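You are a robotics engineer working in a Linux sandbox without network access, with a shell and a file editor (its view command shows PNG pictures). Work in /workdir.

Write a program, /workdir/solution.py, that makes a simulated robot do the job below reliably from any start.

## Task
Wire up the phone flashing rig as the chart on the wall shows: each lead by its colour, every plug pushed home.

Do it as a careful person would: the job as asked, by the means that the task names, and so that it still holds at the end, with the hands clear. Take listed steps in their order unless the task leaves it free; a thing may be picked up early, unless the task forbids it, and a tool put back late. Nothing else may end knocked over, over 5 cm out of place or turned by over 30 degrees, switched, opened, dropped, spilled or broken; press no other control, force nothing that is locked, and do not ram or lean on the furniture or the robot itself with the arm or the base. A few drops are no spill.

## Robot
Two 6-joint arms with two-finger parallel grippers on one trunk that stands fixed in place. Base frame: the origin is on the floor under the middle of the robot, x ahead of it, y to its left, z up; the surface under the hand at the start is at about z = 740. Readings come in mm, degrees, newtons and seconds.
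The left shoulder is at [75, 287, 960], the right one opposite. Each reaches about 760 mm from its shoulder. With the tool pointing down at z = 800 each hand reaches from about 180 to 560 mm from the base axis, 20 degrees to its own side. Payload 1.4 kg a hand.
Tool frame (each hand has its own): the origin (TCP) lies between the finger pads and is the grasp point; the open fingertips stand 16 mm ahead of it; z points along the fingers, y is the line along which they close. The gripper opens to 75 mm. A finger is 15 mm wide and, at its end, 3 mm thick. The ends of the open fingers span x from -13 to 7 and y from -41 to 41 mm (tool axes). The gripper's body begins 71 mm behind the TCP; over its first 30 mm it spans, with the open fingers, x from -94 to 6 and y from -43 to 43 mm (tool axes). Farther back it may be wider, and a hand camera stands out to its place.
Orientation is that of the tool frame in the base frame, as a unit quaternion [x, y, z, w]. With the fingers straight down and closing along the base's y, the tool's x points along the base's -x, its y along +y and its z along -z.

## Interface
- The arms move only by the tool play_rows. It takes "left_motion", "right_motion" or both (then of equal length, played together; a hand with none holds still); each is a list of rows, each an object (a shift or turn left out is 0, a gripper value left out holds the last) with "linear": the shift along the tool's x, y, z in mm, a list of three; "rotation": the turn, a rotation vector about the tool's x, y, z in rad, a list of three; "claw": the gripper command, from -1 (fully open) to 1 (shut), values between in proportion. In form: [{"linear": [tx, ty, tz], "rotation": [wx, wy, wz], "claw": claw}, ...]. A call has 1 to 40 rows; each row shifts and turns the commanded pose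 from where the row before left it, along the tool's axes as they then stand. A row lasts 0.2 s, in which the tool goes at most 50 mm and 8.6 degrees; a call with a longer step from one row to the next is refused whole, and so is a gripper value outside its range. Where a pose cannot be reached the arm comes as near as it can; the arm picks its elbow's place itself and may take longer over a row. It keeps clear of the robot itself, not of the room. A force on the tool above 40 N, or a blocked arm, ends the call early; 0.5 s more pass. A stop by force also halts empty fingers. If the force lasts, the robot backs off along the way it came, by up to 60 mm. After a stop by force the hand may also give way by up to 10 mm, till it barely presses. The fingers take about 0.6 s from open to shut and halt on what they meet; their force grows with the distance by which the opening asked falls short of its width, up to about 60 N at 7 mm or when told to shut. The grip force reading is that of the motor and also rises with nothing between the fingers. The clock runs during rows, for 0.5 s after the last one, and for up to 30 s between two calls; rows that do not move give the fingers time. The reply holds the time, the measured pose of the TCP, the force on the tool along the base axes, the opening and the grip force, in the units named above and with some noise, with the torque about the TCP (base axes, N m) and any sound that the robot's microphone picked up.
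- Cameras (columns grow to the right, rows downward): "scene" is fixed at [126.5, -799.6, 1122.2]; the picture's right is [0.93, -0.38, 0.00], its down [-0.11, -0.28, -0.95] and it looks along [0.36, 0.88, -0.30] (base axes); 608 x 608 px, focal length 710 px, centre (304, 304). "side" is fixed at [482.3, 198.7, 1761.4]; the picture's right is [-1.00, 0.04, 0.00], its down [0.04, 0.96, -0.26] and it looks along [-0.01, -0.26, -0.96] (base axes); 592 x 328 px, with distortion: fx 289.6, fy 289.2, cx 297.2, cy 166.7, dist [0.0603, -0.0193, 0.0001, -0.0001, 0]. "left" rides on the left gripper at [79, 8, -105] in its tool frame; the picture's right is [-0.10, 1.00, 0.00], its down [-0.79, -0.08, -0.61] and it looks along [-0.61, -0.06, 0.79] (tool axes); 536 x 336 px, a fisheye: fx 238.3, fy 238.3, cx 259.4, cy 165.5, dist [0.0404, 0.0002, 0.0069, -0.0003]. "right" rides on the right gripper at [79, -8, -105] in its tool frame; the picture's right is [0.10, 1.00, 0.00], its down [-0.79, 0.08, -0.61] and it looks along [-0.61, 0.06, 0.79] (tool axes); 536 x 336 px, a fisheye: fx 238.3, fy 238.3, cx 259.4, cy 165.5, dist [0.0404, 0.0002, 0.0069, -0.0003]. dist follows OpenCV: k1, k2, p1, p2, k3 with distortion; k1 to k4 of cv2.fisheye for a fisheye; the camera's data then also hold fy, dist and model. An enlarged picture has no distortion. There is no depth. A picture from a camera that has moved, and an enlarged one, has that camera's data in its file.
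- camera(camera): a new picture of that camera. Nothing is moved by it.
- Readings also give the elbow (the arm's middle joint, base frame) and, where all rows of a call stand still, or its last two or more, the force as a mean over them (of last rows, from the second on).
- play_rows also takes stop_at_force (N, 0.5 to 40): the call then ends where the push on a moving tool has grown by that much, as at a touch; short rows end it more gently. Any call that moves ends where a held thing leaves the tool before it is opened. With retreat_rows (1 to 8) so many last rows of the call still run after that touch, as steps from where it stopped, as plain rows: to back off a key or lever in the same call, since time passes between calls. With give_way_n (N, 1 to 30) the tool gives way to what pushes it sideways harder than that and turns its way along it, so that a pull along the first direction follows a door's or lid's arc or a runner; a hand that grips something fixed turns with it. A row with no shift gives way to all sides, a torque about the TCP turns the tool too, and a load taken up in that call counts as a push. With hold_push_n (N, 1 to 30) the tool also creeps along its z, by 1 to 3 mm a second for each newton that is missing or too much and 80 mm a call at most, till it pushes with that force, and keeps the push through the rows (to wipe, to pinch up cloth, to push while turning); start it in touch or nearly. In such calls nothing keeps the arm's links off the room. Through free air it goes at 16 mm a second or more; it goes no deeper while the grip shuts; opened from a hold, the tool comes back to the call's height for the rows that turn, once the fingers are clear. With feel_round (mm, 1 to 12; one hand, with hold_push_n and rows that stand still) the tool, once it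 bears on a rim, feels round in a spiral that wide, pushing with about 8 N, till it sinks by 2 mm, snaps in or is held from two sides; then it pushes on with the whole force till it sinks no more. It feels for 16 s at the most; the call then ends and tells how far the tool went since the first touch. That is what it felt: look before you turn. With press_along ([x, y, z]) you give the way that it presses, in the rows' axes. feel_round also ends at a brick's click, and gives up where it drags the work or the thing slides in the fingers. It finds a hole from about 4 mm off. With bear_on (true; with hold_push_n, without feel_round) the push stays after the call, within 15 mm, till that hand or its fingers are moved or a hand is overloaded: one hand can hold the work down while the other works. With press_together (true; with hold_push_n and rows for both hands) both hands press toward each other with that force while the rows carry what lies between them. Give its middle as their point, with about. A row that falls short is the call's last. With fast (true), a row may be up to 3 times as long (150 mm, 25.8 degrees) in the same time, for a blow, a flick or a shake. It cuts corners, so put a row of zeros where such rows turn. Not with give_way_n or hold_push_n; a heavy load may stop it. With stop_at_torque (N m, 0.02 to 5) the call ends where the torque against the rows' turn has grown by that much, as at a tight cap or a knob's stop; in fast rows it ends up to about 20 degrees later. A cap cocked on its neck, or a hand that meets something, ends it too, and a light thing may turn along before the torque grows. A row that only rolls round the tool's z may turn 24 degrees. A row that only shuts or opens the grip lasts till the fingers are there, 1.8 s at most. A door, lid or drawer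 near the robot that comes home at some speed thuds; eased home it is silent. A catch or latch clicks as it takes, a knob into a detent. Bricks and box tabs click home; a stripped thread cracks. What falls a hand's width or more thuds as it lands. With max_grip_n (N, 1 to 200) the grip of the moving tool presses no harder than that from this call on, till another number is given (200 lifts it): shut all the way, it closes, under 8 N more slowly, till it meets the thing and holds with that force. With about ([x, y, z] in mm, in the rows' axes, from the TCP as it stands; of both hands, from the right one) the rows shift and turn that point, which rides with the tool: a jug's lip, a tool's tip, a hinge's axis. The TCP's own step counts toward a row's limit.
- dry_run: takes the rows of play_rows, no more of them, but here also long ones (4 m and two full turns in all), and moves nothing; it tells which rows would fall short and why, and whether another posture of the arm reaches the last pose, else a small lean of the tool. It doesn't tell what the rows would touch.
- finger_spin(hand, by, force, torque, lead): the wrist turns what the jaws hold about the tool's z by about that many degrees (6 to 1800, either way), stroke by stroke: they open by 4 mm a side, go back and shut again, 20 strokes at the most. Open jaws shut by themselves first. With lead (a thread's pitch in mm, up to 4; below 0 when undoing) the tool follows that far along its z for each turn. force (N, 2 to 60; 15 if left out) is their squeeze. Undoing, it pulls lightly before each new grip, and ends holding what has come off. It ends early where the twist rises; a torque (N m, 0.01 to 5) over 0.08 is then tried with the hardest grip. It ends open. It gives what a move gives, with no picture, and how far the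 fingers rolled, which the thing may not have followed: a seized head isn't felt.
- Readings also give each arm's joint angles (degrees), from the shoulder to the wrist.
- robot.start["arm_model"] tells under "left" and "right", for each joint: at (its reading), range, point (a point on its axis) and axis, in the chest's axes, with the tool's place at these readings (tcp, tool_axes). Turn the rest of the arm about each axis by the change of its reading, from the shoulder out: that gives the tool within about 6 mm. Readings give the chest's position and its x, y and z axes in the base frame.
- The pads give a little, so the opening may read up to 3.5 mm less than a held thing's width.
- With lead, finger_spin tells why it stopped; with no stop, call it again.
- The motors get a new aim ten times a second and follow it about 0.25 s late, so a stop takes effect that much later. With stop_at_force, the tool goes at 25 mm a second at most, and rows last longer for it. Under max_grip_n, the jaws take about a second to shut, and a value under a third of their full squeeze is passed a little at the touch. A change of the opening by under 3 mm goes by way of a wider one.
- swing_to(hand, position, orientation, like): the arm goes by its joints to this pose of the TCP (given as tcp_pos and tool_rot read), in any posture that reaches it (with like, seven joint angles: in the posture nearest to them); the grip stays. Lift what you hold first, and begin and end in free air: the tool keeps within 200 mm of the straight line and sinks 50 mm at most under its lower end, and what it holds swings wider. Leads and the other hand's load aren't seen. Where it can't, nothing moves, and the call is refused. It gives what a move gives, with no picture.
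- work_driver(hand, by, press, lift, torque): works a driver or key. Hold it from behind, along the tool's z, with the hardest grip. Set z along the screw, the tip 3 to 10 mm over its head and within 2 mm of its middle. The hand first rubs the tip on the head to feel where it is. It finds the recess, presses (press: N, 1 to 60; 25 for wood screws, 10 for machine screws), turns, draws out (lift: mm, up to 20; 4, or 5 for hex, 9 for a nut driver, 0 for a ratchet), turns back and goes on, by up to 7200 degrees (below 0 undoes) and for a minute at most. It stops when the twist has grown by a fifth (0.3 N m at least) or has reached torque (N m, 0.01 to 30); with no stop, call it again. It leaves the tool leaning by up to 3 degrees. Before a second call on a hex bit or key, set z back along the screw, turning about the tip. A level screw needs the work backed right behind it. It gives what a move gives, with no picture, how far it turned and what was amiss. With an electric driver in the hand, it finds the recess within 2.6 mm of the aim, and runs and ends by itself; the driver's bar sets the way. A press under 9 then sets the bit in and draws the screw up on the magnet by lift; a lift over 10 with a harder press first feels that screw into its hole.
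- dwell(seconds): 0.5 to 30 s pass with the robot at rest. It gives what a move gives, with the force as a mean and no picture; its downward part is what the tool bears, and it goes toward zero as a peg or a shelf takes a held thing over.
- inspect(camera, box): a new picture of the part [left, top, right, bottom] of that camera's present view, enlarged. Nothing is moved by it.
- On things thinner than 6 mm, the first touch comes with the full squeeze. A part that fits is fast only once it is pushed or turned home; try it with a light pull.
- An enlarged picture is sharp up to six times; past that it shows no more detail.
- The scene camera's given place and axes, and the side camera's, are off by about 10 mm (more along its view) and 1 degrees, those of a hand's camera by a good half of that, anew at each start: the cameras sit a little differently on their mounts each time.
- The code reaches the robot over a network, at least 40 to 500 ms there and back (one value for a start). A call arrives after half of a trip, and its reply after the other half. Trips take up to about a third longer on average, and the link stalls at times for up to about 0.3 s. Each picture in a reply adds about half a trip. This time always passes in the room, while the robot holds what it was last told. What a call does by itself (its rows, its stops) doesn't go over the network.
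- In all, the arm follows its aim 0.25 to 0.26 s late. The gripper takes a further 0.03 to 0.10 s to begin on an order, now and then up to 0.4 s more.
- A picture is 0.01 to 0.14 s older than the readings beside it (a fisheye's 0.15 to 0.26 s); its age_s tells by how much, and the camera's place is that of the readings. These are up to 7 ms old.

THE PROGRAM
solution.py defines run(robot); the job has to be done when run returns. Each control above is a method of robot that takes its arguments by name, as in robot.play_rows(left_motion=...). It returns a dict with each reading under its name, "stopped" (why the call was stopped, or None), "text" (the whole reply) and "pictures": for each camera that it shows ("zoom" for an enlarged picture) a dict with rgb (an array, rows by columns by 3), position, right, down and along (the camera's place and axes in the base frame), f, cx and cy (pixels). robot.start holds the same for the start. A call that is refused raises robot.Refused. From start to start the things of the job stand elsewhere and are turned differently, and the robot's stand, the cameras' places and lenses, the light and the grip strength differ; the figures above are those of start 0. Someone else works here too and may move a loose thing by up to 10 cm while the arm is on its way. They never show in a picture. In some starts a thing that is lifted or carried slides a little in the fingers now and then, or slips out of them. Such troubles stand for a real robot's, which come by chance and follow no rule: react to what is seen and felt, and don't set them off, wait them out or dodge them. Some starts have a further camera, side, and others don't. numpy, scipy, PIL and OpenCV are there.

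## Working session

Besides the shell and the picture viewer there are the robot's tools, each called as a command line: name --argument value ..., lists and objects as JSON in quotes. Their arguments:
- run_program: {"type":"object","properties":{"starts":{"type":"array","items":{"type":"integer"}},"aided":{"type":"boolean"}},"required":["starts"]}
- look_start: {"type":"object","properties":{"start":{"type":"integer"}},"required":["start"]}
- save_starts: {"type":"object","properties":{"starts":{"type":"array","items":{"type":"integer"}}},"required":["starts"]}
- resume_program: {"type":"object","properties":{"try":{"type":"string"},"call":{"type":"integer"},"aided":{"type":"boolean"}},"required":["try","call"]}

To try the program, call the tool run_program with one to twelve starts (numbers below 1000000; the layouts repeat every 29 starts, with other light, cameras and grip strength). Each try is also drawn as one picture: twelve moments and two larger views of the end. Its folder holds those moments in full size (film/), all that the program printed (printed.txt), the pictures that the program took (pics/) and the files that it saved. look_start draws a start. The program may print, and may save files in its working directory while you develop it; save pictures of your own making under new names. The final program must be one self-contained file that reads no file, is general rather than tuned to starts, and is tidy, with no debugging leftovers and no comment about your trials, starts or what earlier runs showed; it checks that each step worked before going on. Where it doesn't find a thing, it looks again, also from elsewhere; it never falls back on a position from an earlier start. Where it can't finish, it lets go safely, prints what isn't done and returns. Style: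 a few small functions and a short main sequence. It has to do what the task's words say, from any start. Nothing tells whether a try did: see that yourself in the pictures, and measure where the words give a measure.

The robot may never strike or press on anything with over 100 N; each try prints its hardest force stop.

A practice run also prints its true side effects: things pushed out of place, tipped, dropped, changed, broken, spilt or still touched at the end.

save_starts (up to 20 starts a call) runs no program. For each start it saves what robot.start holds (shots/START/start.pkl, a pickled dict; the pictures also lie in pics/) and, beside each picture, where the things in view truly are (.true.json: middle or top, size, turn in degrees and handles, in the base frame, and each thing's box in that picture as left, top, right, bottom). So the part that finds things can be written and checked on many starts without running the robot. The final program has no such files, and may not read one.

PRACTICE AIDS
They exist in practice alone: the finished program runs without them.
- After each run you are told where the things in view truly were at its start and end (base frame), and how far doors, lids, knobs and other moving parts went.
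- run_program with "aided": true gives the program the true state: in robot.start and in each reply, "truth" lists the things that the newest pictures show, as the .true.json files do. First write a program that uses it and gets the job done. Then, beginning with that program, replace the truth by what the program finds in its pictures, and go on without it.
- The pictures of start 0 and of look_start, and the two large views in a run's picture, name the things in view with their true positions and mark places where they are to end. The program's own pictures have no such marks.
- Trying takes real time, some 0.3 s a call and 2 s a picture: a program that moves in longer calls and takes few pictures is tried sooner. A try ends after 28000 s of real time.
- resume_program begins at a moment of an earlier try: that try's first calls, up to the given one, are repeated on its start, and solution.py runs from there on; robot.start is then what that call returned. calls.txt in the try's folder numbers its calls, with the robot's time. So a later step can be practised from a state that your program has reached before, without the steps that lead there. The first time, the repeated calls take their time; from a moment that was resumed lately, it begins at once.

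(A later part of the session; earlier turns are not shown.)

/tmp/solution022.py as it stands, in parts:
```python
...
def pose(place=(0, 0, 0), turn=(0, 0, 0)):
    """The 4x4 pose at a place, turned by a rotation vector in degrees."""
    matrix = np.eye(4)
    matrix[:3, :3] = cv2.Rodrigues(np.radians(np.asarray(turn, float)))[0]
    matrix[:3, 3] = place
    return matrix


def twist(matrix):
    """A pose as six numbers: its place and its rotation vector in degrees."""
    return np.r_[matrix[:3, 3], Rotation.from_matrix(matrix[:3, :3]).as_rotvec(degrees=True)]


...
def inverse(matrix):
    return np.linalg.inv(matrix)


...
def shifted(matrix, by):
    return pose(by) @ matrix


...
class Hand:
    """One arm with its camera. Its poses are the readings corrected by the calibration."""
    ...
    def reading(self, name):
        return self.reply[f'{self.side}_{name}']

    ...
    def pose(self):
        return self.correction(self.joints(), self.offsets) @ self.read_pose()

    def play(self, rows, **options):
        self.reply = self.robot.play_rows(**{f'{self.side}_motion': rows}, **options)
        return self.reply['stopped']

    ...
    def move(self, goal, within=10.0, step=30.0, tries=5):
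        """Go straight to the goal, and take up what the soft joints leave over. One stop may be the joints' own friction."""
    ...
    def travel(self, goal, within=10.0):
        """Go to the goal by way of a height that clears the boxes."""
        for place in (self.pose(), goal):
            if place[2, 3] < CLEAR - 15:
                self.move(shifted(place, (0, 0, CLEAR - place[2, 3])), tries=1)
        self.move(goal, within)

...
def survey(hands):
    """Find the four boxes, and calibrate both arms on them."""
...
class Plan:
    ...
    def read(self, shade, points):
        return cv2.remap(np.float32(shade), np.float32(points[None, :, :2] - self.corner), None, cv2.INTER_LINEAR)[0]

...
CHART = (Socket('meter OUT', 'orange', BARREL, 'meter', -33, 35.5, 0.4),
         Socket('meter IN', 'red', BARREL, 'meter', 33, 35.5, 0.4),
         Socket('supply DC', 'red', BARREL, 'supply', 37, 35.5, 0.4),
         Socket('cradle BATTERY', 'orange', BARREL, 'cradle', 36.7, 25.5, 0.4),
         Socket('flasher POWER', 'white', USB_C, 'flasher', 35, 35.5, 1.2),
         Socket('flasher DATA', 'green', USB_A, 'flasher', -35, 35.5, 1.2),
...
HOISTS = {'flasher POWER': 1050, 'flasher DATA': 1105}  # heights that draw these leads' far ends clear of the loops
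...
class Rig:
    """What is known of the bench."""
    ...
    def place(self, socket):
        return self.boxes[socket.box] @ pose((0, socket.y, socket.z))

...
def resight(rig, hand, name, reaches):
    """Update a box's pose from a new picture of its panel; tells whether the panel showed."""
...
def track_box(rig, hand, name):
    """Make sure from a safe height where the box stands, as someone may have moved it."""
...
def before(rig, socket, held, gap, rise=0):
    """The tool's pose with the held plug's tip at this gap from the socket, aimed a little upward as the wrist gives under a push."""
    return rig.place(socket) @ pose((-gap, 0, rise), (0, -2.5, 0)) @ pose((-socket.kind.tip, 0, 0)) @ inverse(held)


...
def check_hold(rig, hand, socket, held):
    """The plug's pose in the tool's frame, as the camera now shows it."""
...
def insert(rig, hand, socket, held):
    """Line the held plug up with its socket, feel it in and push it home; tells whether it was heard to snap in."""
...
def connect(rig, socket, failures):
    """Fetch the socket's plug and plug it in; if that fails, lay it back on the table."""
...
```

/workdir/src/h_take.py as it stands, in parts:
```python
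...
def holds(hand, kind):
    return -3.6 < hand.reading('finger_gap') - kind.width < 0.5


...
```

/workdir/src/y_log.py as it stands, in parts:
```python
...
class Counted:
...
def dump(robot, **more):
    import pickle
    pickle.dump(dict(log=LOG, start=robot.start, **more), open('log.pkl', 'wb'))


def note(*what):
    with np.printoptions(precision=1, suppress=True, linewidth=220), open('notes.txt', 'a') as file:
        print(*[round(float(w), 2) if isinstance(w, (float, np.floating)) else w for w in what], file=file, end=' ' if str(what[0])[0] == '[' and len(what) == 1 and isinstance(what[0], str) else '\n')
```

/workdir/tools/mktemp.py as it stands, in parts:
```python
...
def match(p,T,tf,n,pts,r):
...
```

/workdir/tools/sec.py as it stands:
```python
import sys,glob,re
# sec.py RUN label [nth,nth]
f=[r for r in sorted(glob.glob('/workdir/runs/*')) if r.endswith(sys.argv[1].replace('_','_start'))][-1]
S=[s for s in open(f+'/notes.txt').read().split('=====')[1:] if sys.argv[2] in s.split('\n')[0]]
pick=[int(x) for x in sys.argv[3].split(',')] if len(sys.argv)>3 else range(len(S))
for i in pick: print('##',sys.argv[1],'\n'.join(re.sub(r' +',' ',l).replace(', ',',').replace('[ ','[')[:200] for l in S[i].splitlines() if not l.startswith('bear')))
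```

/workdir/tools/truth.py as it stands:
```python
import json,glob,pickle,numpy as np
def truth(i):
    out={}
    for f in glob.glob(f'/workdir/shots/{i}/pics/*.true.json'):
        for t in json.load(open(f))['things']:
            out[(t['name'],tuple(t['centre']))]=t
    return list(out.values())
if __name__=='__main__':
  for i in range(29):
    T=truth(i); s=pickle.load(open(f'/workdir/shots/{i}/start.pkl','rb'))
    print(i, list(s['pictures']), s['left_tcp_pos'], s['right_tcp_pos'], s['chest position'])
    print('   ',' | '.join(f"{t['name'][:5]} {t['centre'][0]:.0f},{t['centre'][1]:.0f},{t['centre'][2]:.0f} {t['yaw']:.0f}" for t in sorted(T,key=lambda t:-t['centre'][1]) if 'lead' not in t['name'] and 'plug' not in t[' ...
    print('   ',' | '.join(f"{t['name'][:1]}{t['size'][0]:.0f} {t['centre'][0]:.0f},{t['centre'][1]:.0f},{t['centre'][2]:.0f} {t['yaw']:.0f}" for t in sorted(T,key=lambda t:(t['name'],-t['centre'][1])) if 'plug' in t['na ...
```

View /workdir/view/p.png

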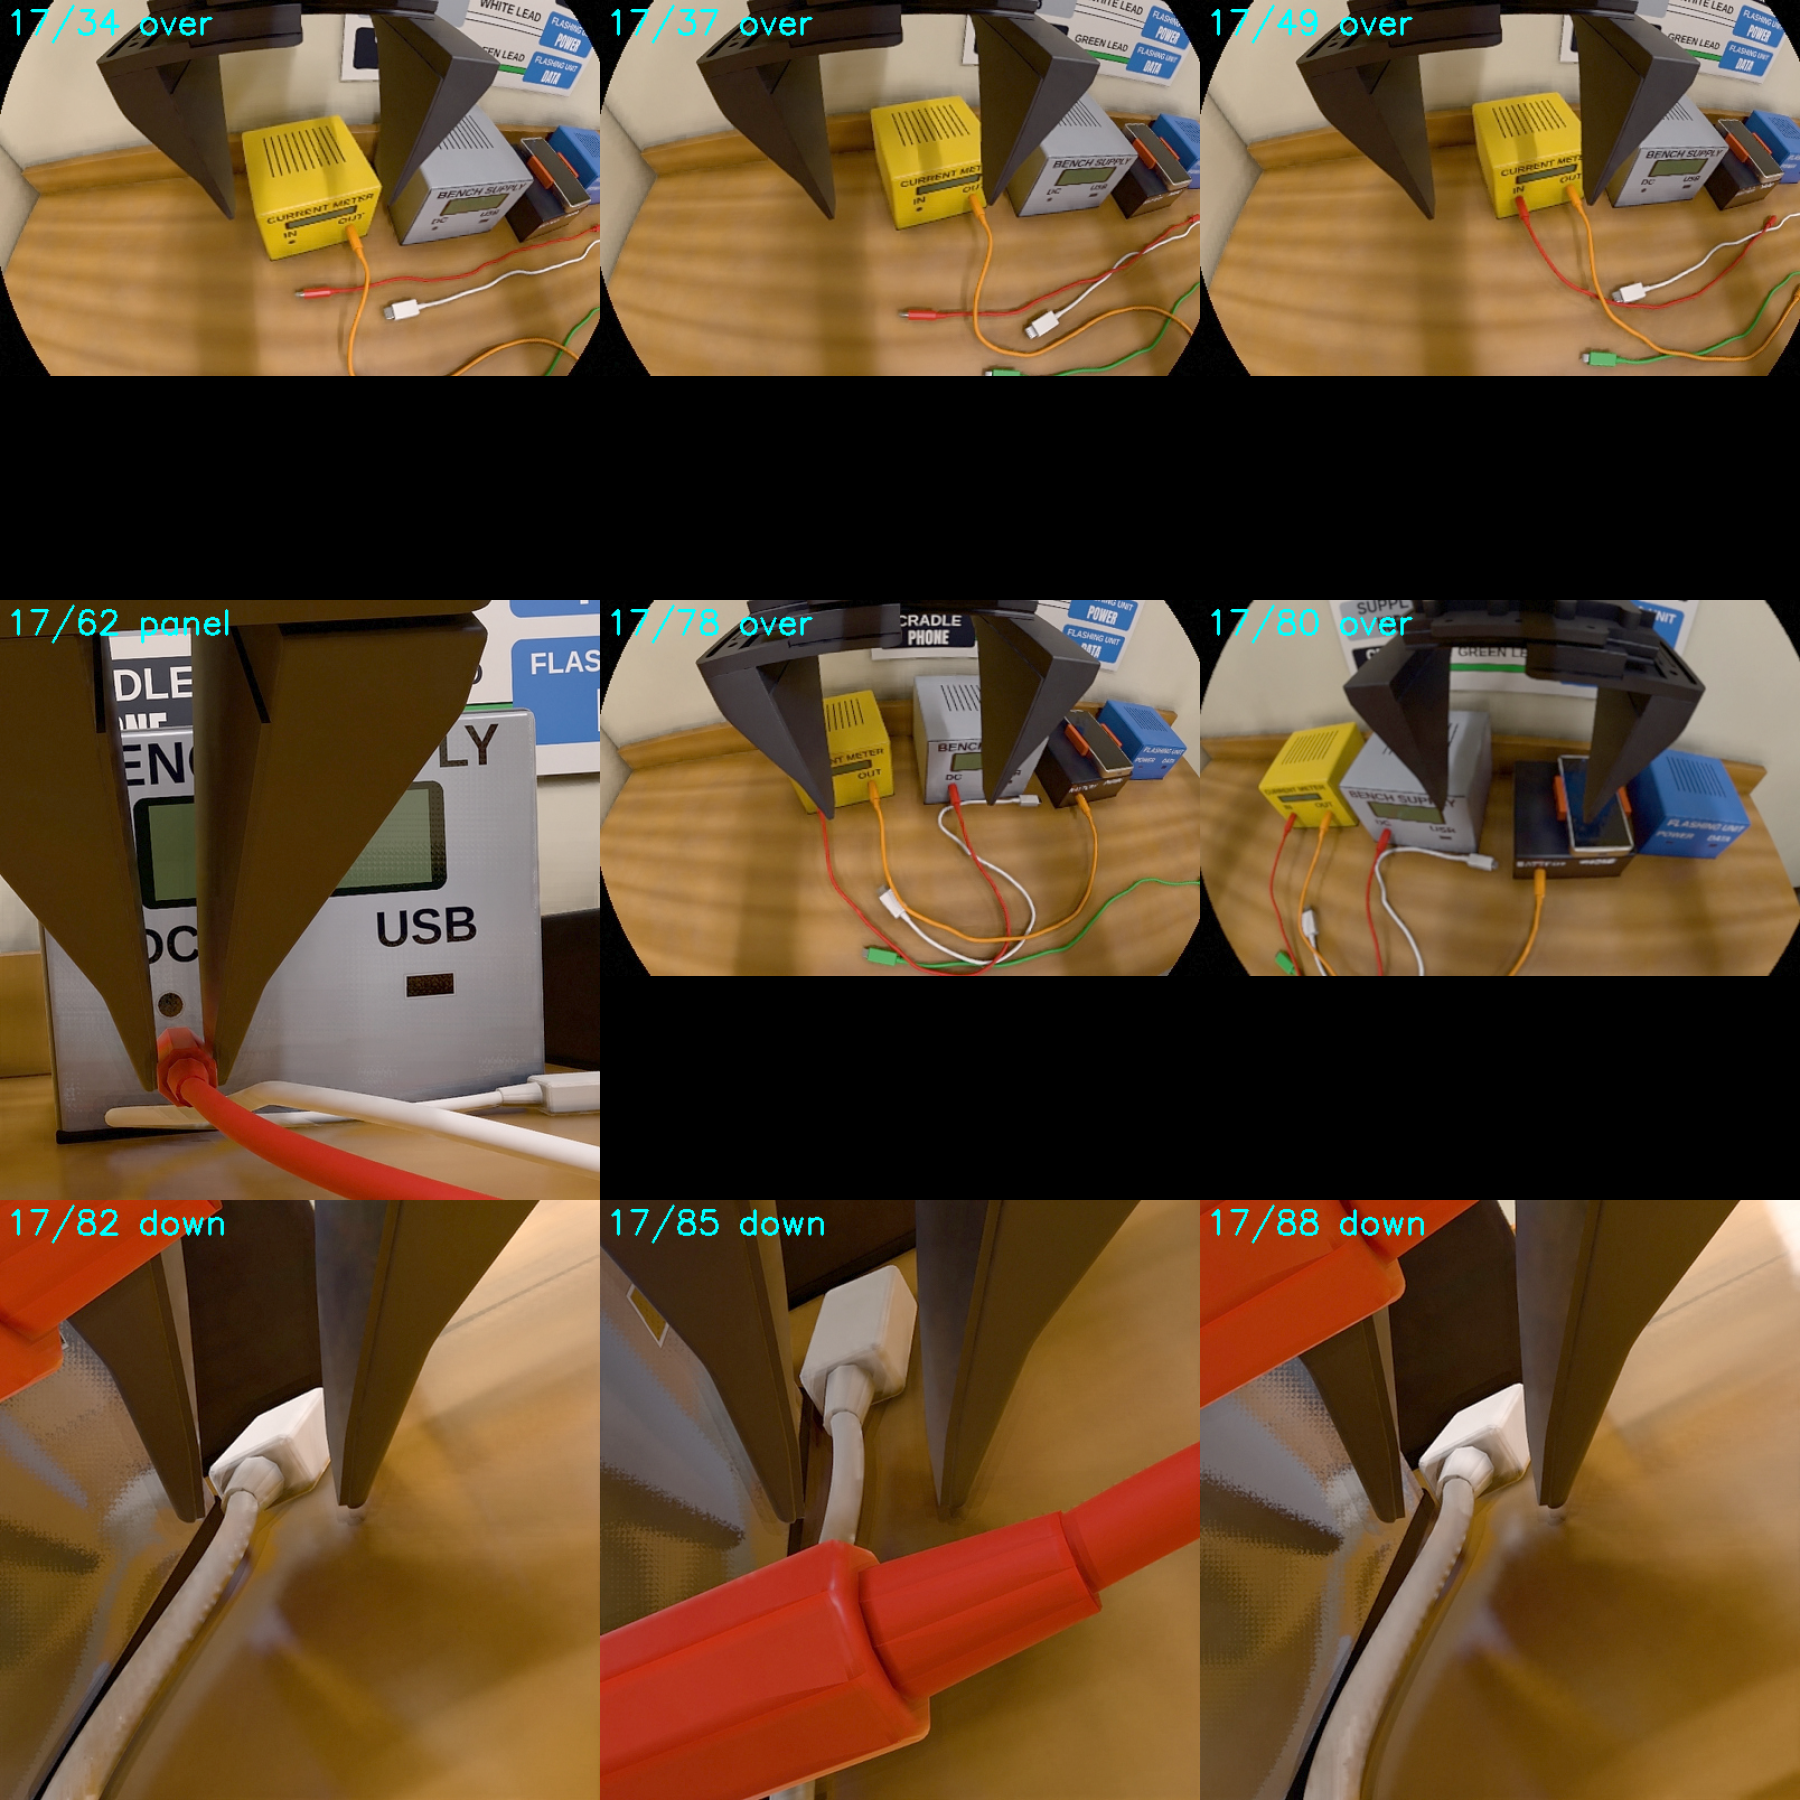

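```bash
cd /workdir && for b in 021 022; do python3 tools/story.py $b | sed -E 's/@[0-9]+//g; s/ent\([^)]*\)//g' | cut -c1-330; done; python3 tools/sec.py 024_18 USB 0 | cut -c1-200
```

```text
## 0 | IN s | DC s | POWER s | USB SANK s10 | DATA s | PHONE s | OUT s | BATTERY !lead is caught | BATTERY relayL !lead is caught | BATTERY relayL !plug no longer shows where i | check check:0.9/-0.8 check:0.77/-0.7 check:0.83/0. check:0.84/-0.5 check:0.71/-0.3 check:0.75/-0.2 check:0.89/-0.3 check:0.9/-0.4 check:0.6/-0. check:0
Not done: orange lead to cradle BATTERY.
## 1 | IN s | DC s | POWER s | USB !lead is caught | USB !lead is caught | USB relayL !lead is caught | DATA s | PHONE s | OUT !plug no longer shows where i | OUT relayL s | BATTERY !lead is caught | BATTERY relayB !lead is caught | BATTERY relayL !lead is caught | check check:0.91/-0. check:0.69/-0.4 check:0.85/-0.7 check:0.82/
Not done: green lead to cradle PHONE, orange lead to cradle BATTERY.
## 3 | IN !lead is caught | IN relayL !lead is caught | IN !its plug was not found | DC THUD !plug slipped | DC norelay !its plug lies out of reach | DC relayL !plug no longer shows where i | POWER s | USB s | DATA s | PHONE s | OUT !lead is caught | OUT !lead is caught | OUT relayL 40N !right hand was stopped: stop | BATTERY s 
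Not done: red lead to meter IN, orange lead to meter OUT.
## 4 | IN s | DC s | POWER s | USB s | DATA F s | PHONE s | OUT !plug no longer shows where i | OUT relayL !lead is caught | OUT relayL SANK | BATTERY !lead is caught | BATTERY relayL !its plug was not found | BATTERY !its plug was not found | check check:0.9/-0.5 check:0.67/-0.4 check:0.89/-0.6 check:0.85/-0.4 check:0.89/-0.6 c
Not done: orange lead to cradle BATTERY.
## 6 | IN s | DC !lead is caught | DC !lead is caught | DC relayL !lead is caught | POWER s | USB s | DATA s | PHONE !lead is caught | PHONE relayB F s | OUT relayB !lead is caught | OUT F !plug has turned in fingers | OUT relayL !lead is caught | BATTERY !lead is caught | BATTERY s | check check:0.91/-2. check:0.66/-2. check:0.
Not done: orange lead to meter OUT.
## 7 | IN s | DC !lead is caught | DC relayL !lead is caught | DC relayL s | POWER s | USB F SANK | DATA F F !plug would not go in | DATA relayL s | PHONE s | OUT !lead is caught | OUT !plug no longer shows where i | OUT relayL refound s | BATTERY !lead is caught | BATTERY !lead is caught | BATTERY relayL F s | check check:0.9/-
Not done: white lead to supply USB.
## 12 | IN s | DC s | POWER s | USB s | DATA s | PHONE s | OUT 40N s | BATTERY s | check check:0.9/-0.7 check:0.68/-0.6 check:0.92/-0.5 check:0.83/-0.4 check:0.89/-0.6 check:0.76/-0.4 check:0.5/0.2 check:0.72/-0.2 check:0.91/-0.5 check:0.91/5. check:0.71/0. check:0.89/-0.1 check:0.57/-1. check:0.52/-0.1 check:0.46/-0.1 check:0.4
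## 15 | IN s | DC s | POWER s | USB SANK s16 | DATA s | PHONE s | OUT s | BATTERY !lead is caught | BATTERY s | check check:0.9/-2. check:0.75/-0.5 check:0.89/-0.6 check:0.86/-0.5 check:0.78/-0.1 check:0.39/-0.1 check:0.89/0.3 check:0.86/0. check:0.89/-0.5 check:0.88/-0.2 check:0.89/-0.1 check:0.89/-0.1 check:0.39/-1. check:0.56
## 19 | IN s | DC s | POWER relayB !lead is caught | POWER s | USB s | DATA relayL s | PHONE s | OUT s | BATTERY s | check check:0.84/-0.4 check:0.7/-0.4 check:0.89/-0.4 check:0.85/-0.4 check:0.74/-0.6 check:0.78/-0.5 check:0.64/-0.1 check:0.9/-0.4 check:0.89/-0.2 check:0.88/-0.1 check:0.88/0. check:0.89/-0. check:0.55/0.1 check
## 20 | IN s | DC s | POWER s | USB s | DATA s | PHONE s | OUT !lead is caught | OUT refound s | BATTERY !lead is caught | BATTERY relayL !lead is caught | BATTERY relayL !lead is caught | check check:0.91/-1. check:0.75/-0.1 check:0.83/-0.5 check:0.89/-0.5 check:0.89/-0.6 check:0.82/-0.4 check:0.9/-0.7 check:0.9/-0.7 check:0.91
Not done: red lead to meter IN, orange lead to cradle BATTERY.
## 25 | IN s | DC s | POWER s | USB !lead is caught | USB relayL !lead is caught | USB relayL !lead is caught | DATA s | PHONE F F !plug would not go in | PHONE relayB THUD s | OUT s | BATTERY F s | check check:0.81/2. check:0.77/2. check:0.79/-0.5 check:0.83/2. check:0.83/-0.6 check:0.83/-0.6 check:0.88/0.1 check:0.63/-0.1 chec
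Not done: white lead to supply USB.
## 26 | IN s | DC s | POWER !gap | POWER !lead is caught | POWER relayL !lead is caught | USB s | DATA s | PHONE THUD !right hand was stopped: stop | PHONE relayB !its plug was not found | PHONE !its plug was not found | OUT !its plug was not found | OUT !its plug was not found | OUT !its plug was not found | BATTERY s | check c
Not done: red lead to meter IN, white lead to flasher POWER, green lead to cradle PHONE, orange lead to meter OUT.
## 0 | OUT s | IN s | DC s | BATTERY s | POWER s | DATA s | PHONE norelay s | USB relayL s | check PHONE:2.19/0.89 reseat PHONE:1.05/0.89 USB:0.69/0.9 => OK
## 2 | OUT s | IN s | DC s | BATTERY s | POWER s | DATA s | PHONE relayL relayL relayL 40N !its plug lies out of reach | PHONE relayL relayL 40N relayL !its plug lies out of reach | PHONE relayL relayL s | USB s | check BATTERY:1.14/0.91 reseat BATTERY:0.79/0.9 OUT:0.72/0.84 => OK
## 5 | OUT s | IN F F !plug would not go in | IN s | DC s | BATTERY s | POWER s | DATA relayL !left hand was stopped: stopp | DATA relayL relayL relayL !its plug lies out of reach | DATA relayL !left hand was stopped: stopp | PHONE relayL s | USB norelay SANK s20 | check BATTERY:2.25/0.88 reseat OUT:1.09/0.89 reseat OUT:0.7/0.88
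OK
## 7 | OUT s | IN s | DC norelay s | BATTERY s | POWER norelay !its plug lies out of reach | POWER norelay !its plug lies out of reach | POWER norelay !its plug lies out of reach | DATA relayL s | PHONE s | USB s | check BATTERY:1.52/0.89 reseat DC:1.17/0.91 reseat IN:0.91/0.88 reseat | POWER norelay !its plug lies out of reach 
## 8 | OUT s | IN s | DC s | BATTERY s | POWER s | DATA s | PHONE relayL relayL 40N s | USB relayL 40N s | check BATTERY:1.02/0.88 reseat BATTERY:0.71/0.89 => OK
## 10 | OUT s | IN s | DC s | BATTERY s | POWER relayB s | DATA relayL relayL s | PHONE relayL norelay !its plug lies out of reach | PHONE norelay s | USB relayB relayL s | check => OK
## 11 | OUT s | IN s | DC s | BATTERY s | POWER F s | DATA s | PHONE 40N s | USB s | check BATTERY:0.79/0.89 => OK
## 13 | OUT s | IN s | DC F F !plug would not go in | DC s | BATTERY s | POWER s | DATA relayL relayL 40N !left hand was stopped: stopp | DATA relayL !left hand was stopped: stopp | DATA relayL s | PHONE norelay s | USB s | check PHONE:1.71/0.9 reseat BATTERY:1.65/0.9 reseat DC:1.33/0.91 reseat OUT:0.76/0.84 => OK
## 14 | OUT s | IN s | DC s | BATTERY s | POWER s | DATA relayL relayL relayL !its plug lies out of reach | DATA relayL 40N relayL relayL 40N !its plug lies out of reach | DATA relayL !left hand was stopped: stopp | PHONE norelay F s | USB relayL s | check USB:1.05/0.89 reseat | DATA relayL 40N relayL 40N relayL !its plug lies o
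Not done: green lead to flasher DATA.
## 17 | OUT s | IN relayL relayL s | DC s | BATTERY s | POWER s | DATA relayB relayL !gap | DATA !its plug was not found | DATA !its plug was not found | PHONE !its plug was not found | PHONE !its plug was not found | PHONE norelay !its plug lies out of reach | USB norelay s | check | DATA => Stopped: dev time limit
Not done: green lead to flasher DATA, green lead to cradle PHONE.
## 20 | OUT s | IN s | DC s | BATTERY s | POWER s | DATA relayL THUD !plug slipped | DATA relayL relayL relayL 40N !its plug lies out of reach | DATA relayL !left hand was stopped: stopp | PHONE relayL 40N relayL !right hand was stopped: stop | PHONE relayL !right hand was stopped: stop | PHONE relayL !right hand was stopped: st
the left hand was s
## 26 | OUT s | IN s | DC s | BATTERY s | POWER s | DATA s | PHONE norelay s | USB relayL s | check => OK
## 024_18  supply USB t=577.2 real=1525 cpu=75
[115 examine] examine right [(0.59,17)] [384. -10.8 745.3 -0.1 0. 23.3]
way ('left',(45,0,0,0)) clutter 0 over False
[116 high] [117 low] found [0.1 -0.6 -0.3] guess [384.3 -11.4 745.1] fit [381.2 -13.2 746.6 -0.1 0. 23.4] 0.64
down [-0.5 -2.5 -0.2 0.4 -0.5 -0.3] [0.4,1.5,1.9]
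[118 down] gap 15.9 [0.9,0.3,3.3]
lifted [-105.5 -51. 15.3 1.2 -0.1 24.5] [1.1,-3.0,-1.4] [-0.02,-0.02,0.05] 15.9
[119 lifted] way [-125.3 -1.3 101.8 -0.2 -0.6 25. ] [2.0,-1.3,-2.6] [0.0,-0.09,0.01] 15.6
way [-61.2 1.5 102. 1. -1.4 -0.3] [1.7,-1.1,0.0] [0.02,0.02,0.01] 15.6
[120 above] panel [2.2 1. -1.9 -0.1 0.1 -0.5] (83,93,108)
[122 held] [123 held] held [-0. 0.5 0.5 0. -1.5 0. ] 0.74
panel [-1.6 -1.1 2.4 0.2 -0.4 0.1] (62,66,108)
panel [-0.2 0.6 -0.1 0. -0.1 -0.2] (54,58,108)
[cp453] near [-12.1 -0.8 0.5 -0.1 -2.6 0. ] [-1.0,1.0,0.3] [-0.01,-0.02,0.04] 15.6
felt [-9.6,-0.3,-1.2] None ['ch: [3.4,1.0,-1.3]']
press 10 False [0.2 -0.2 -0. -0.1 0. 0.1] [-11.4,1.5,-0.7] [-0.01,0.13,0.01]
let up [4.4 -0. -1. -0.6 2. 0.1] [-1.4,1.1,2.2] [-0.07,0.01,-0.01]
after [-0.6 1.1 -14.7 8. 10.7 -3.3] [-1.4,1.1,2.2] [-0.07,0.01,-0.01] 15.6
panel [1.6 -1.2 0.7 -0.2 0.2 1. ] (52,57,108)
entered True 7.46 3.29 -12.38
[127 failed] [128 held] [129 held] held [-0. -0.5 0. 0. -1. 0. ] 0.75
panel [-0.8 -2.6 -0.7 0.1 -0.1 -0.1] (57,61,108)
panel [0.5 2. 0. 0. -0.1 0. ] (57,61,108)
[cp474] near [-11.7 -0.2 0. 0. -2.5 -0.2] [0.0,0.7,-0.1] [-0.04,-0.02,0.01] 15.6
felt [-15.9,4.4,1.1] None ['ch: [2.3,-0.3,0.1]']
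press 10 False [-0.2 0.6 -0. -0.5 0. -0.6] [-8.5,-3.1,-1.6] [0.13,-0.1,0.05]
let up [2.3 -0.8 -1.1 -0.8 1. -1.1] [-4.7,1.1,1.5] [-0.05,-0.25,0.03]
let up [7.1 0.7 -1.1 -1.2 2.1 -0.4] [-0.4,0.4,2.4] [-0.06,-0.08,-0.04]
after [-4.8 1.1 -11. 6.3 13. -1.3] [-0.4,0.4,2.4] [-0.06,-0.08,-0.04] 15.6
panel [-0.1 0.1 0.5 -0.3 0.4 -0.2] (48,56,108)
entered True 5.63 1.01 -7.98
[133 failed] trouble in insert the plug would not go in 15.6 [1.9,-1.0,-0.4]
[134 trouble] TROUBLE the plug would not go in
```

```bash
cd /workdir && grep -n "" runs/024_start17/calls.txt | sed -n 108,124p | cut -c1-220; python3 - <<'E'
import json,glob
import sys; sys.path.insert(0,'/workdir/tools')
from truth import truth
print(truth(17))
E
```

```text
108:108 209.9 s play_rows
109:109 211.1 s play_rows
110:110 212.4 s play_rows
111:111 213.6 s play_rows
112:112 214.0 s inspect
113:113 216.0 s play_rows
114:114 217.6 s play_rows
115:115 219.8 s play_rows
116:116 221.1 s play_rows
117:117 222.3 s play_rows
118:118 223.7 s play_rows
119:119 224.9 s play_rows
120:120 226.1 s play_rows
121:121 227.8 s play_rows
122:122 230.0 s play_rows
123:123 231.8 s play_rows
124:124 237.1 s play_rows
[{'name': 'red lead', 'centre': [446.0, 13.0, 742.0], 'corners': [[449.0, -212.0, 745.0], [449.0, -212.0, 745.0], [444.0, 238.0, 745.0], [444.0, 238.0, 745.0]], 'top_z': 745.0, 'box': [100, 125, 315, 170]}, {'name': 'red plug', 'centre': [444.0, 260.0, 745.0], 'size': [11.0, 11.0, 48.0], 'yaw': 1.0, 'tilt': 90, 'foot_top_z': [740.0, 751.0], 'box': [314, 119, 341, 128]}, {'name': 'red plug', 'centre': [449.0, -234.0, 745.0], 'size': [11.0, 11.0, 48.0], 'yaw': -179.0, 'tilt': 90, 'foot_top_z': [740.0, 751.0], 'box': [85, 168, 100, 174]}, {'name': 'orange lead', 'centre': [351.0, 159.0, 743.0], 'corners': [[278.0, -46.0, 747.0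], [382.0, 380.0, 745.0], [382.0, 380.0, 745.0], [278.0, -46.0, 747.0]], 'top_z': 747.0, 'box': [122, 71, 394, 102]}, {'name': 'orange plug', 'centre': [385.0, 402.0, 745.0], 'size': [11.0, 11.0, 48.0], 'yaw': -9.0, 'tilt': 90, 'foot_top_z': [740.0, 751.0], 'box': [391, 80, 414, 89]}, {'name': 'orange plug', 'centre': [261.0, -61.0, 746.0], 'size': [11.0, 11.0, 48.0], 'yaw': 131.0, 'tilt': 88, 'foot_top_z': [739.0, 753.0], 'box': [99, 51, 130, 76]}, {'name': 'white lead', 'centre': [418.0, -77.0, 742.0], 'corners': [[424.0, -302.0, 744.0], [424.0, -302.0, 744.0], [412.0, 148.0, 745.0], [412.0, 148.0, 745.0]], 'top_z': 745.0, 'box': [67, 117, 261, 168]}, {'name': 'white plug', 'centre': [412.0, 170.0, 745.0], 'size': [17.0, 10.0, 47.0], 'yaw': 1.0, 'tilt': 90, 'foot_top_z': [740.0, 750.0], 'box': [261, 109, 290, 122]}, {'name': 'white plug', 'centre': [424.0, -322.0, 744.0], 'size': [14.0, 9.0, 44.0], 'yaw': -179.0, 'tilt': 90, 'foot_top_z': [740.0, 749.0], 'box': [56, 165, 69, 172]}, {'name': 'green lead', 'centre': [306.0, -25.0, 742.0], 'corners': [[295.0, -242.0, 745.0], [295.0, -242.0, 745.0], [314.0, 192.0, 744.0], [314.0, 192.0, 744.0]], 'top_z': 745.0, 'box': [52, 47, 280, 119]}, {'name': 'green plug', 'centre': [322.0, 210.0, 744.0], 'size': [14.0, 9.0, 44.0], 'yaw': -21.0, 'tilt': 90, 'foot_top_z': [740.0, 749.0], 'box': [279, 52, 308, 65]}, {'name': 'green plug', 'centre': [289.0, -262.0, 745.0], 'size': [17.0, 10.0, 47.0], 'yaw': 163.0, 'tilt': 90, 'foot_top_z': [740.0, 750.0], 'box': [35, 105, 54, 118]}, {'name': 'bench supply', 'centre': [559.0, 85.0, 795.0], 'size': [140.0, 140.0, 110.0], 'yaw': -90.0, 'tilt': 0, 'foot_top_z': [740.0, 850.0], 'box': [196, 152, 288, 250]}, {'name': 'current meter', 'centre': [556.0, 261.0, 788.0], 'size': [120.0, 120.0, 95.0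], 'yaw': -79.0, 'tilt': 0, 'foot_top_z': [740.0, 835.0], 'box': [292, 138, 371, 230]}, {'name': 'phone cradle', 'centre': [536.0, -88.0, 776.0], 'size': [130.0, 140.0, 72.0], 'yaw': -86.0, 'tilt': 0, 'foot_top_z': [740.0, 812.0], 'box': [116, 157, 201, 224]}, {'name': 'flashing unit', 'centre': [559.0, -253.0, 783.0], 'size': [130.0, 120.0, 85.0], 'yaw': -93.0, 'tilt': 0, 'foot_top_z': [740.0, 825.0], 'box': [65, 182, 136, 250]}]
```

```bash
cd /workdir && cat tools/aim.py | head -30; cat > tools/feel.py <<'E'
import sys,glob,re
for lab in sys.argv[2].split(','):
  for b in sys.argv[1].split(','):
    for f in sorted(glob.glob(f'/workdir/runs/{b}_*'),key=lambda f:int(f.split('start')[1])):
        for s in open(f+'/notes.txt').read().split('=====')[1:]:
            h=s.split('\n')[0]
            if lab not in h or 'check' in h: continue
            w=re.search(r"way \('(\w+)', \((.*?)\)",s)
            for part in s.split('held [')[1:]:
                m=re.search(r'near \[(.*?)\] \[(.*?)\].* ([\d.]+)\nfelt \[(.*?)\] (\w+) (.*?)\[.*?(\[.*?\])',part)
                if not m: continue
                a=re.search(r'after \[(.*?)\]',part)
                hd=re.match(r'(.*?)\] ([\d.]+)',part)
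                sq=lambda t:re.sub(r' +',' ',t.strip()).replace(', ',',')
                print(f.split('/')[-1].replace('start',''),lab,w and w[1][0]+w[2].replace(' ',''),'held',sq(hd[1]).split()[1:5:1],hd[2],'near',sq(m[1]).split()[1:3],'F',sq(m[2]),m[3],m[5],'SANK' if 'sank' in m[6] else 'FAIL',sq(m[7]),'after',a and sq(a[1]))
E
python3 tools/feel.py 024 USB,PHONE | tr -d "'" | cut -c1-210
```

```text
import re,glob,sys,numpy as np
from collections import defaultdict
R=defaultdict(list)
for f in sum((glob.glob(f'/workdir/runs/{a}_*/notes.txt') for a in sys.argv[1:]),[]):
    for s in open(f).read().split('=====')[1:]:
        for k in re.finditer(r'near \[([^\]]*)\].*\nfelt \[[^\]]*\] (\S+) (.*)',s):
            v=[float(x) for x in k[1].split()]
            R[s.split()[1]].append((v[1],v[2],'s' if k[2]=='snap' else 'k' if 'sank' in k[3] else 'F'))
for k,v in R.items():
    print(k.ljust(8),' '.join(f'{y:.1f},{z:.1f}{"" if r=="s" else "*"+r}' for y,z,r in sorted(v)))
024_5 USB r45,0,0,0 held [-0.1, 1.2, 0., -1.] 0.81 near [-1., -0.2] F -1.5,-1.4,0.1 15.8 None SANK [6.1,-1.5,3.4] after 1.3 0.1 -0.3 -1.9 5. 1.2
024_7 USB r45,0,0,0 held [-0.2, 0.5, 0., -1.5] 0.63 near [0.3, 0.5] F -1.2,-0.8,0.9 15.5 snap SANK [7.0,1.6,1.7] after 8.5 1. -1.2 -1.8 2.8 1.5
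024_14 USB r45,0,0,0 held [-0.2, 2.5, 0., -1.5] 0.79 near [-1.8, -3.1] F -0.1,1.0,-0.3 15.6 None SANK [6.1,-0.8,4.3] after 0.3 2.9 1.2 -4.2 5.9 2.9
024_17 USB l45,0,0,0 held [-0.1, 2.3, 0., -0.5] 0.82 near [0.4, 1.4] F -1.5,0.9,0.6 15.5 snap SANK [6.8,0.8,1.9] after -2.3 0.7 0.9 2.1 1.1 -2.4
024_18 USB l45,0,0,0 held [0.5, 0.5, 0., -1.5] 0.74 near [-0.8, 0.5] F -1.0,1.0,0.3 15.6 None FAIL [3.4,1.0,-1.3] after -0.6 1.1 -14.7 8. 10.7 -3.3
024_18 USB l45,0,0,0 held [-0.5, 0., 0., -1.] 0.75 near [-0.2, 0.] F 0.0,0.7,-0.1 15.6 None FAIL [2.3,-0.3,0.1] after -4.8 1.1 -11. 6.3 13. -1.3
024_18 USB l45,0,0,0 held [0.8, 6.6, 0., 0.] 0.56 near [-0.1, 1.] F -3.1,2.7,1.5 16.1 None FAIL [4.1,4.5,2.1] after -2.1 5. -3.5 7.2 13.3 -1.7
024_18 USB l45,0,0,0 held [-0.1, -0.1, 0., 0.5] 0.55 near [-0.2, -0.4] F -0.8,1.2,-0.1 16.1 None FAIL [4.0,3.8,0.2] after -3.7 3.1 -5.6 9.1 13.4 -2.9
024_20 USB r45,0,0,0 held [0.1, 2.5, 0., -1.5] 0.81 near [0.6, 0.3] F -0.1,-0.5,-0.2 15.6 snap SANK [6.2,0.2,2.8] after -1. 0.2 1.5 -3.2 2.7 2.7
024_21 USB r45,0,0,0 held [0.1, -4.3, 0., -0.5] 0.79 near [-0.2, -0.7] F -3.8,-0.4,0.3 15.4 None FAIL [4.2,0.1,-0.7] after -15.2 -0.2 -18.7 -3.8 13.4 3.
024_21 USB r45,0,0,0 held [-0.8, -1.2, 0., 11.] 0.56 near [0.5, -0.2] F -1.7,-1.2,0.6 15.4 None FAIL [3.2,0.1,0.0] after -5. -0.4 -2.5 -3.2 0.3 0.2
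024_22 USB l45,0,0,0 held [0.2, 1.8, 0., -0.5] 0.81 near [-0.5, 0.1] F -2.5,0.8,-0.2 15.8 None SANK [4.9,0.8,1.9] after 0.1 0.2 0.5 3.3 1.9 0.
024_23 USB r45,0,0,0 held [-0.5, 1.5, 0., -1.] 0.75 near [-0.1, 0.5] F -2.4,-1.2,0.4 15.6 snap SANK [7.0,-1.3,3.2] after 3.4 -0.1 -0.4 -2.3 5.3 3.5
024_24 USB r38,20,12,0 held [0.1, 0.2, 0., 2.5] 0.65 near [0.1, 0.2] F -0.8,-1.8,-0.7 15.8 None SANK [5.5,-2.1,-1.0] after -7.7 3.1 -1.1 -1.2 3.8 -1.3
024_27 USB r45,0,0,0 held [-0.2, 3.2, 0., -2.] 0.79 near [-0.1, 0.2] F -0.2,0.8,-0.4 15.8 snap SANK [7.2,-0.8,3.2] after -2. -1. 1.6 -3.4 3.6 3.1
024_28 USB r45,0,0,0 held [0.2, 3.5, 0., -4.5] 0.63 near [1.6, 1.3] F 0.4,-0.9,1.7 15.7 snap SANK [7.5,-1.2,2.5] after -2.1 -0.2 2. -4.1 2.8 2.6
024_5 PHONE r45,-10,0,0 held [-0.5, 0.1, 0., 3.] 0.66 near [-0.4, 0.1] F -1.3,-0.6,-1.0 13.9 snap SANK [7.3,-1.2,0.4] after 0.1 -0.9 -7.1 -1.5 7.8 1.2
024_7 PHONE r45,0,0,0 held [0.5, -2.5, 0., 8.] 0.66 near [0.4, 1.1] F -1.0,0.4,-0.7 13.6 None FAIL [3.0,-0.1,-0.9] after -1.3 1.1 -15.7 -2.9 12.9 2.4
024_7 PHONE r45,0,0,0 held [0.2, 0.3, 0., -1.] 0.68 near [0.1, -0.3] F -0.5,0.4,0.5 13.9 None FAIL [3.5,0.0,-0.9] after -3.4 -1.7 -18. -5.5 15. 2.3
024_7 PHONE r45,0,0,0 held [-0.1, 2., 0., 0.] 0.77 near [-0.3, 0.4] F -1.2,-0.1,1.2 12.3 snap SANK [6.9,-1.4,3.3] after -2.1 -1. 0.8 -1.5 4.3 2.1
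024_14 PHONE r45,0,0,0 held [0.8, -2.7, 0., 1.] 0.81 near [0.4, 0.4] F -1.7,-1.1,0.0 12.1 None FAIL [4.0,-0.2,-1.0] after -2.2 7. -13.5 -3. 13.5 5.
024_14 PHONE r45,0,0,0 held [-0.2, -0.1, 0., 1.5] 0.83 near [0.7, -0.2] F 0.0,0.3,0.6 12.1 snap SANK [6.8,0.3,3.1] after 4.8 0.7 -2.3 -2.7 4.7 3.6
024_17 PHONE r45,0,0,0 held [0.1, 2.2, 0., 0.] 0.78 near [-0.4, 0.5] F 0.1,1.4,0.2 12.1 snap SANK [6.0,0.6,2.1] after -2.5 0.2 0.6 -2.1 1.9 1.1
024_18 PHONE r45,0,0,0 held [0.2, 1.3, 0., 0.5] 0.87 near [0.2, 0.1] F -0.4,0.9,-0.4 12.1 snap SANK [6.2,-0.4,2.8] after -0.9 0.3 -0.1 -1.8 3.7 2.5
024_20 PHONE r45,10,0,0 held [0.2, -0.7, 0., 0.5] 0.84 near [-0.2, -0.1] F 1.5,1.5,-0.9 12.2 snap SANK [6.5,0.9,1.7] after 1.2 0.4 0.5 -1.4 2.2 1.3
024_21 PHONE r45,0,0,0 held [0.2, -0.2, 0., -0.5] 0.88 near [-0.5, 1.] F -0.2,-0.1,1.8 12.1 snap SANK [6.1,-0.9,1.8] after 1.3 0.3 0.4 -1.5 2.1 1.5
024_22 PHONE r38,20,12,0 held [-0.2, 1.2, 0., 4.] 0.72 near [0., 0.3] F -3.6,-1.0,2.1 12.3 None SANK [5.4,-1.1,5.2] after 0. -8.8 1.2 -2.4 7.9 2.3
024_23 PHONE r38,10,0,0 held [0.5, 0.6, 0., -2.] 0.78 near [0.5, 1.2] F -0.7,0.2,0.2 12.4 snap SANK [7.0,-1.7,2.9] after 1.7 -0.3 -1. -0.9 7.1 1.9
024_24 PHONE r45,0,0,0 held [0.2, 3.1, 0., -3.] 0.83 near [-0.9, -0.2] F -0.9,0.3,-0.1 12.4 snap SANK [6.0,-0.2,2.6] after -0. -0.1 0.2 -2.3 3.4 2.1
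024_27 PHONE r45,0,0,0 held [-0.2, 2.8, 0., -1.] 0.82 near [0.5, 0.2] F -2.7,0.0,1.7 12.3 snap SANK [6.4,-1.2,2.0] after -3.8 -0.2 1.2 -2.2 1.5 1.5
024_28 PHONE r38,20,12,0 held [-0.2, -0.6, 0., 2.5] 0.72 near [0.4, 0.3] F -1.2,1.4,1.9 12.2 None SANK [6.9,-1.5,5.4] after -3.5 -2.2 0.8 -0.3 11.6 4.1
```

```bash
cd /workdir && cat dev/drag.py | head -20; cat tools/build.py; cat > dev/catch.py <<'E'

def probe(rig, hand, socket, held):
    track_box(rig, hand, socket.box)
    hand.travel(before(rig, socket, held, 40, 16), 6)
    grid = [(0, z) for z in (0, 2, 4, -2, 6, 1, 3, -1, -3)] + [(y, z) for z in (0, 2.5) for y in (1, -1, 2, -2, 3, -3)]
    for k, (y, z) in enumerate(grid):
        if k % 7 == 0:
            held = check_hold(rig, hand, socket, held)
            resight(rig, hand, socket.box, (8, 3, 1))
        def at(gap):
            return shifted(before(rig, socket, held, gap, z), y * rig.place(socket)[:3, 1])
        hand.move(at(10), 1, tries=2)
        resight(rig, hand, socket.box, (4, 1))
        for gap, tries in ((7, 1), (5, 1), (3, 1), (2, 2)):
            hand.move(at(gap), 1.2, tries=tries)
        def tip():
            return twist(inverse(rig.place(socket)) @ hand.pose() @ held @ pose((socket.kind.tip, 0, 0)))
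        start = tip()
        way = rig.place(socket)[:3, 0] @ hand.pose()[:3, :3]
        hand.play([{'linear': (way * (2.5 if socket.kind.tip > 8 else 2.1)).tolist()}] * 5 + [{}] * 2)
        end, force, heard = tip(), hand.reading('force'), hand.reply.get('heard')
        keep = rig.boxes[socket.box]
        seen = resight(rig, hand, socket.box, (8, 3, 1))
        note('PROBE', hand.side, socket.label, (y, z), start[:3], end[:5], force, heard, seen, tip()[:3])
        rig.boxes[socket.box] = keep
        hand.move(shifted(hand.pose(), -16 * rig.place(socket)[:3, 0]), step=6, tries=1)
        if not holds(hand, socket.kind):
            break
    raise TimeoutError


def run(robot):
    global insert
    insert = probe
    HOISTS.clear()
    robot = Counted(robot)
    hands = Hand(robot, 'left'), Hand(robot, 'right')
    try:
        rig = Rig(hands, survey(hands))
        y = round(robot.start['left_tcp_pos'][1] * 10)
        connect(rig, CHART[(7, 5, 4, 1, 6, 7)[y % 6]], 0)
    except (Trouble, TimeoutError) as trouble:
        print(trouble)
    finally:
        dump(robot, cal=[(h.mount, h.offsets) for h in hands])
E
python3 tools/build.py dev/catch.py
```

```text
def run(robot):
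    robot = Counted(robot)
    hands = Hand(robot, 'left'), Hand(robot, 'right')
    rig = Rig(hands, survey(hands))
    try:
        for socket in (CHART[4], CHART[5], CHART[3], CHART[0]):
            try:
                plug, plan = find_plug(rig, socket)
                for tilt, force in ((0, 3), (25, 6)):
                    note('=====', socket.label, tilt, force, twist(plug))
                    lean = 24 * np.sign(plug[0, 1])
                    ways = list(rig.grasps(hands, socket.kind, plug, [Grasp(tilt, 0, l, 0) for l in (lean, lean / 2)]))
                    if not ways:
                        note('no way'); continue
                    hand, grasp = ways[0]
                    tool = hold(socket.kind, grasp)
                    rig.call(hand).grip(30)
                    plug = sight_plug(rig, hand, socket, plug, tool)
import sys,glob
parts=sorted(glob.glob('/workdir/src/[a-y]_*.py'))
if len(sys.argv)>1: parts=[p for p in parts if 'main' not in p or '+main' in sys.argv]+[a for a in sys.argv[1:] if a[0]!='+']
s=''.join(open(p).read() for p in parts).replace('@ATLAS@',open('/workdir/src/atlas.txt').read())
open('/workdir/solution.py','w').write(s)
```

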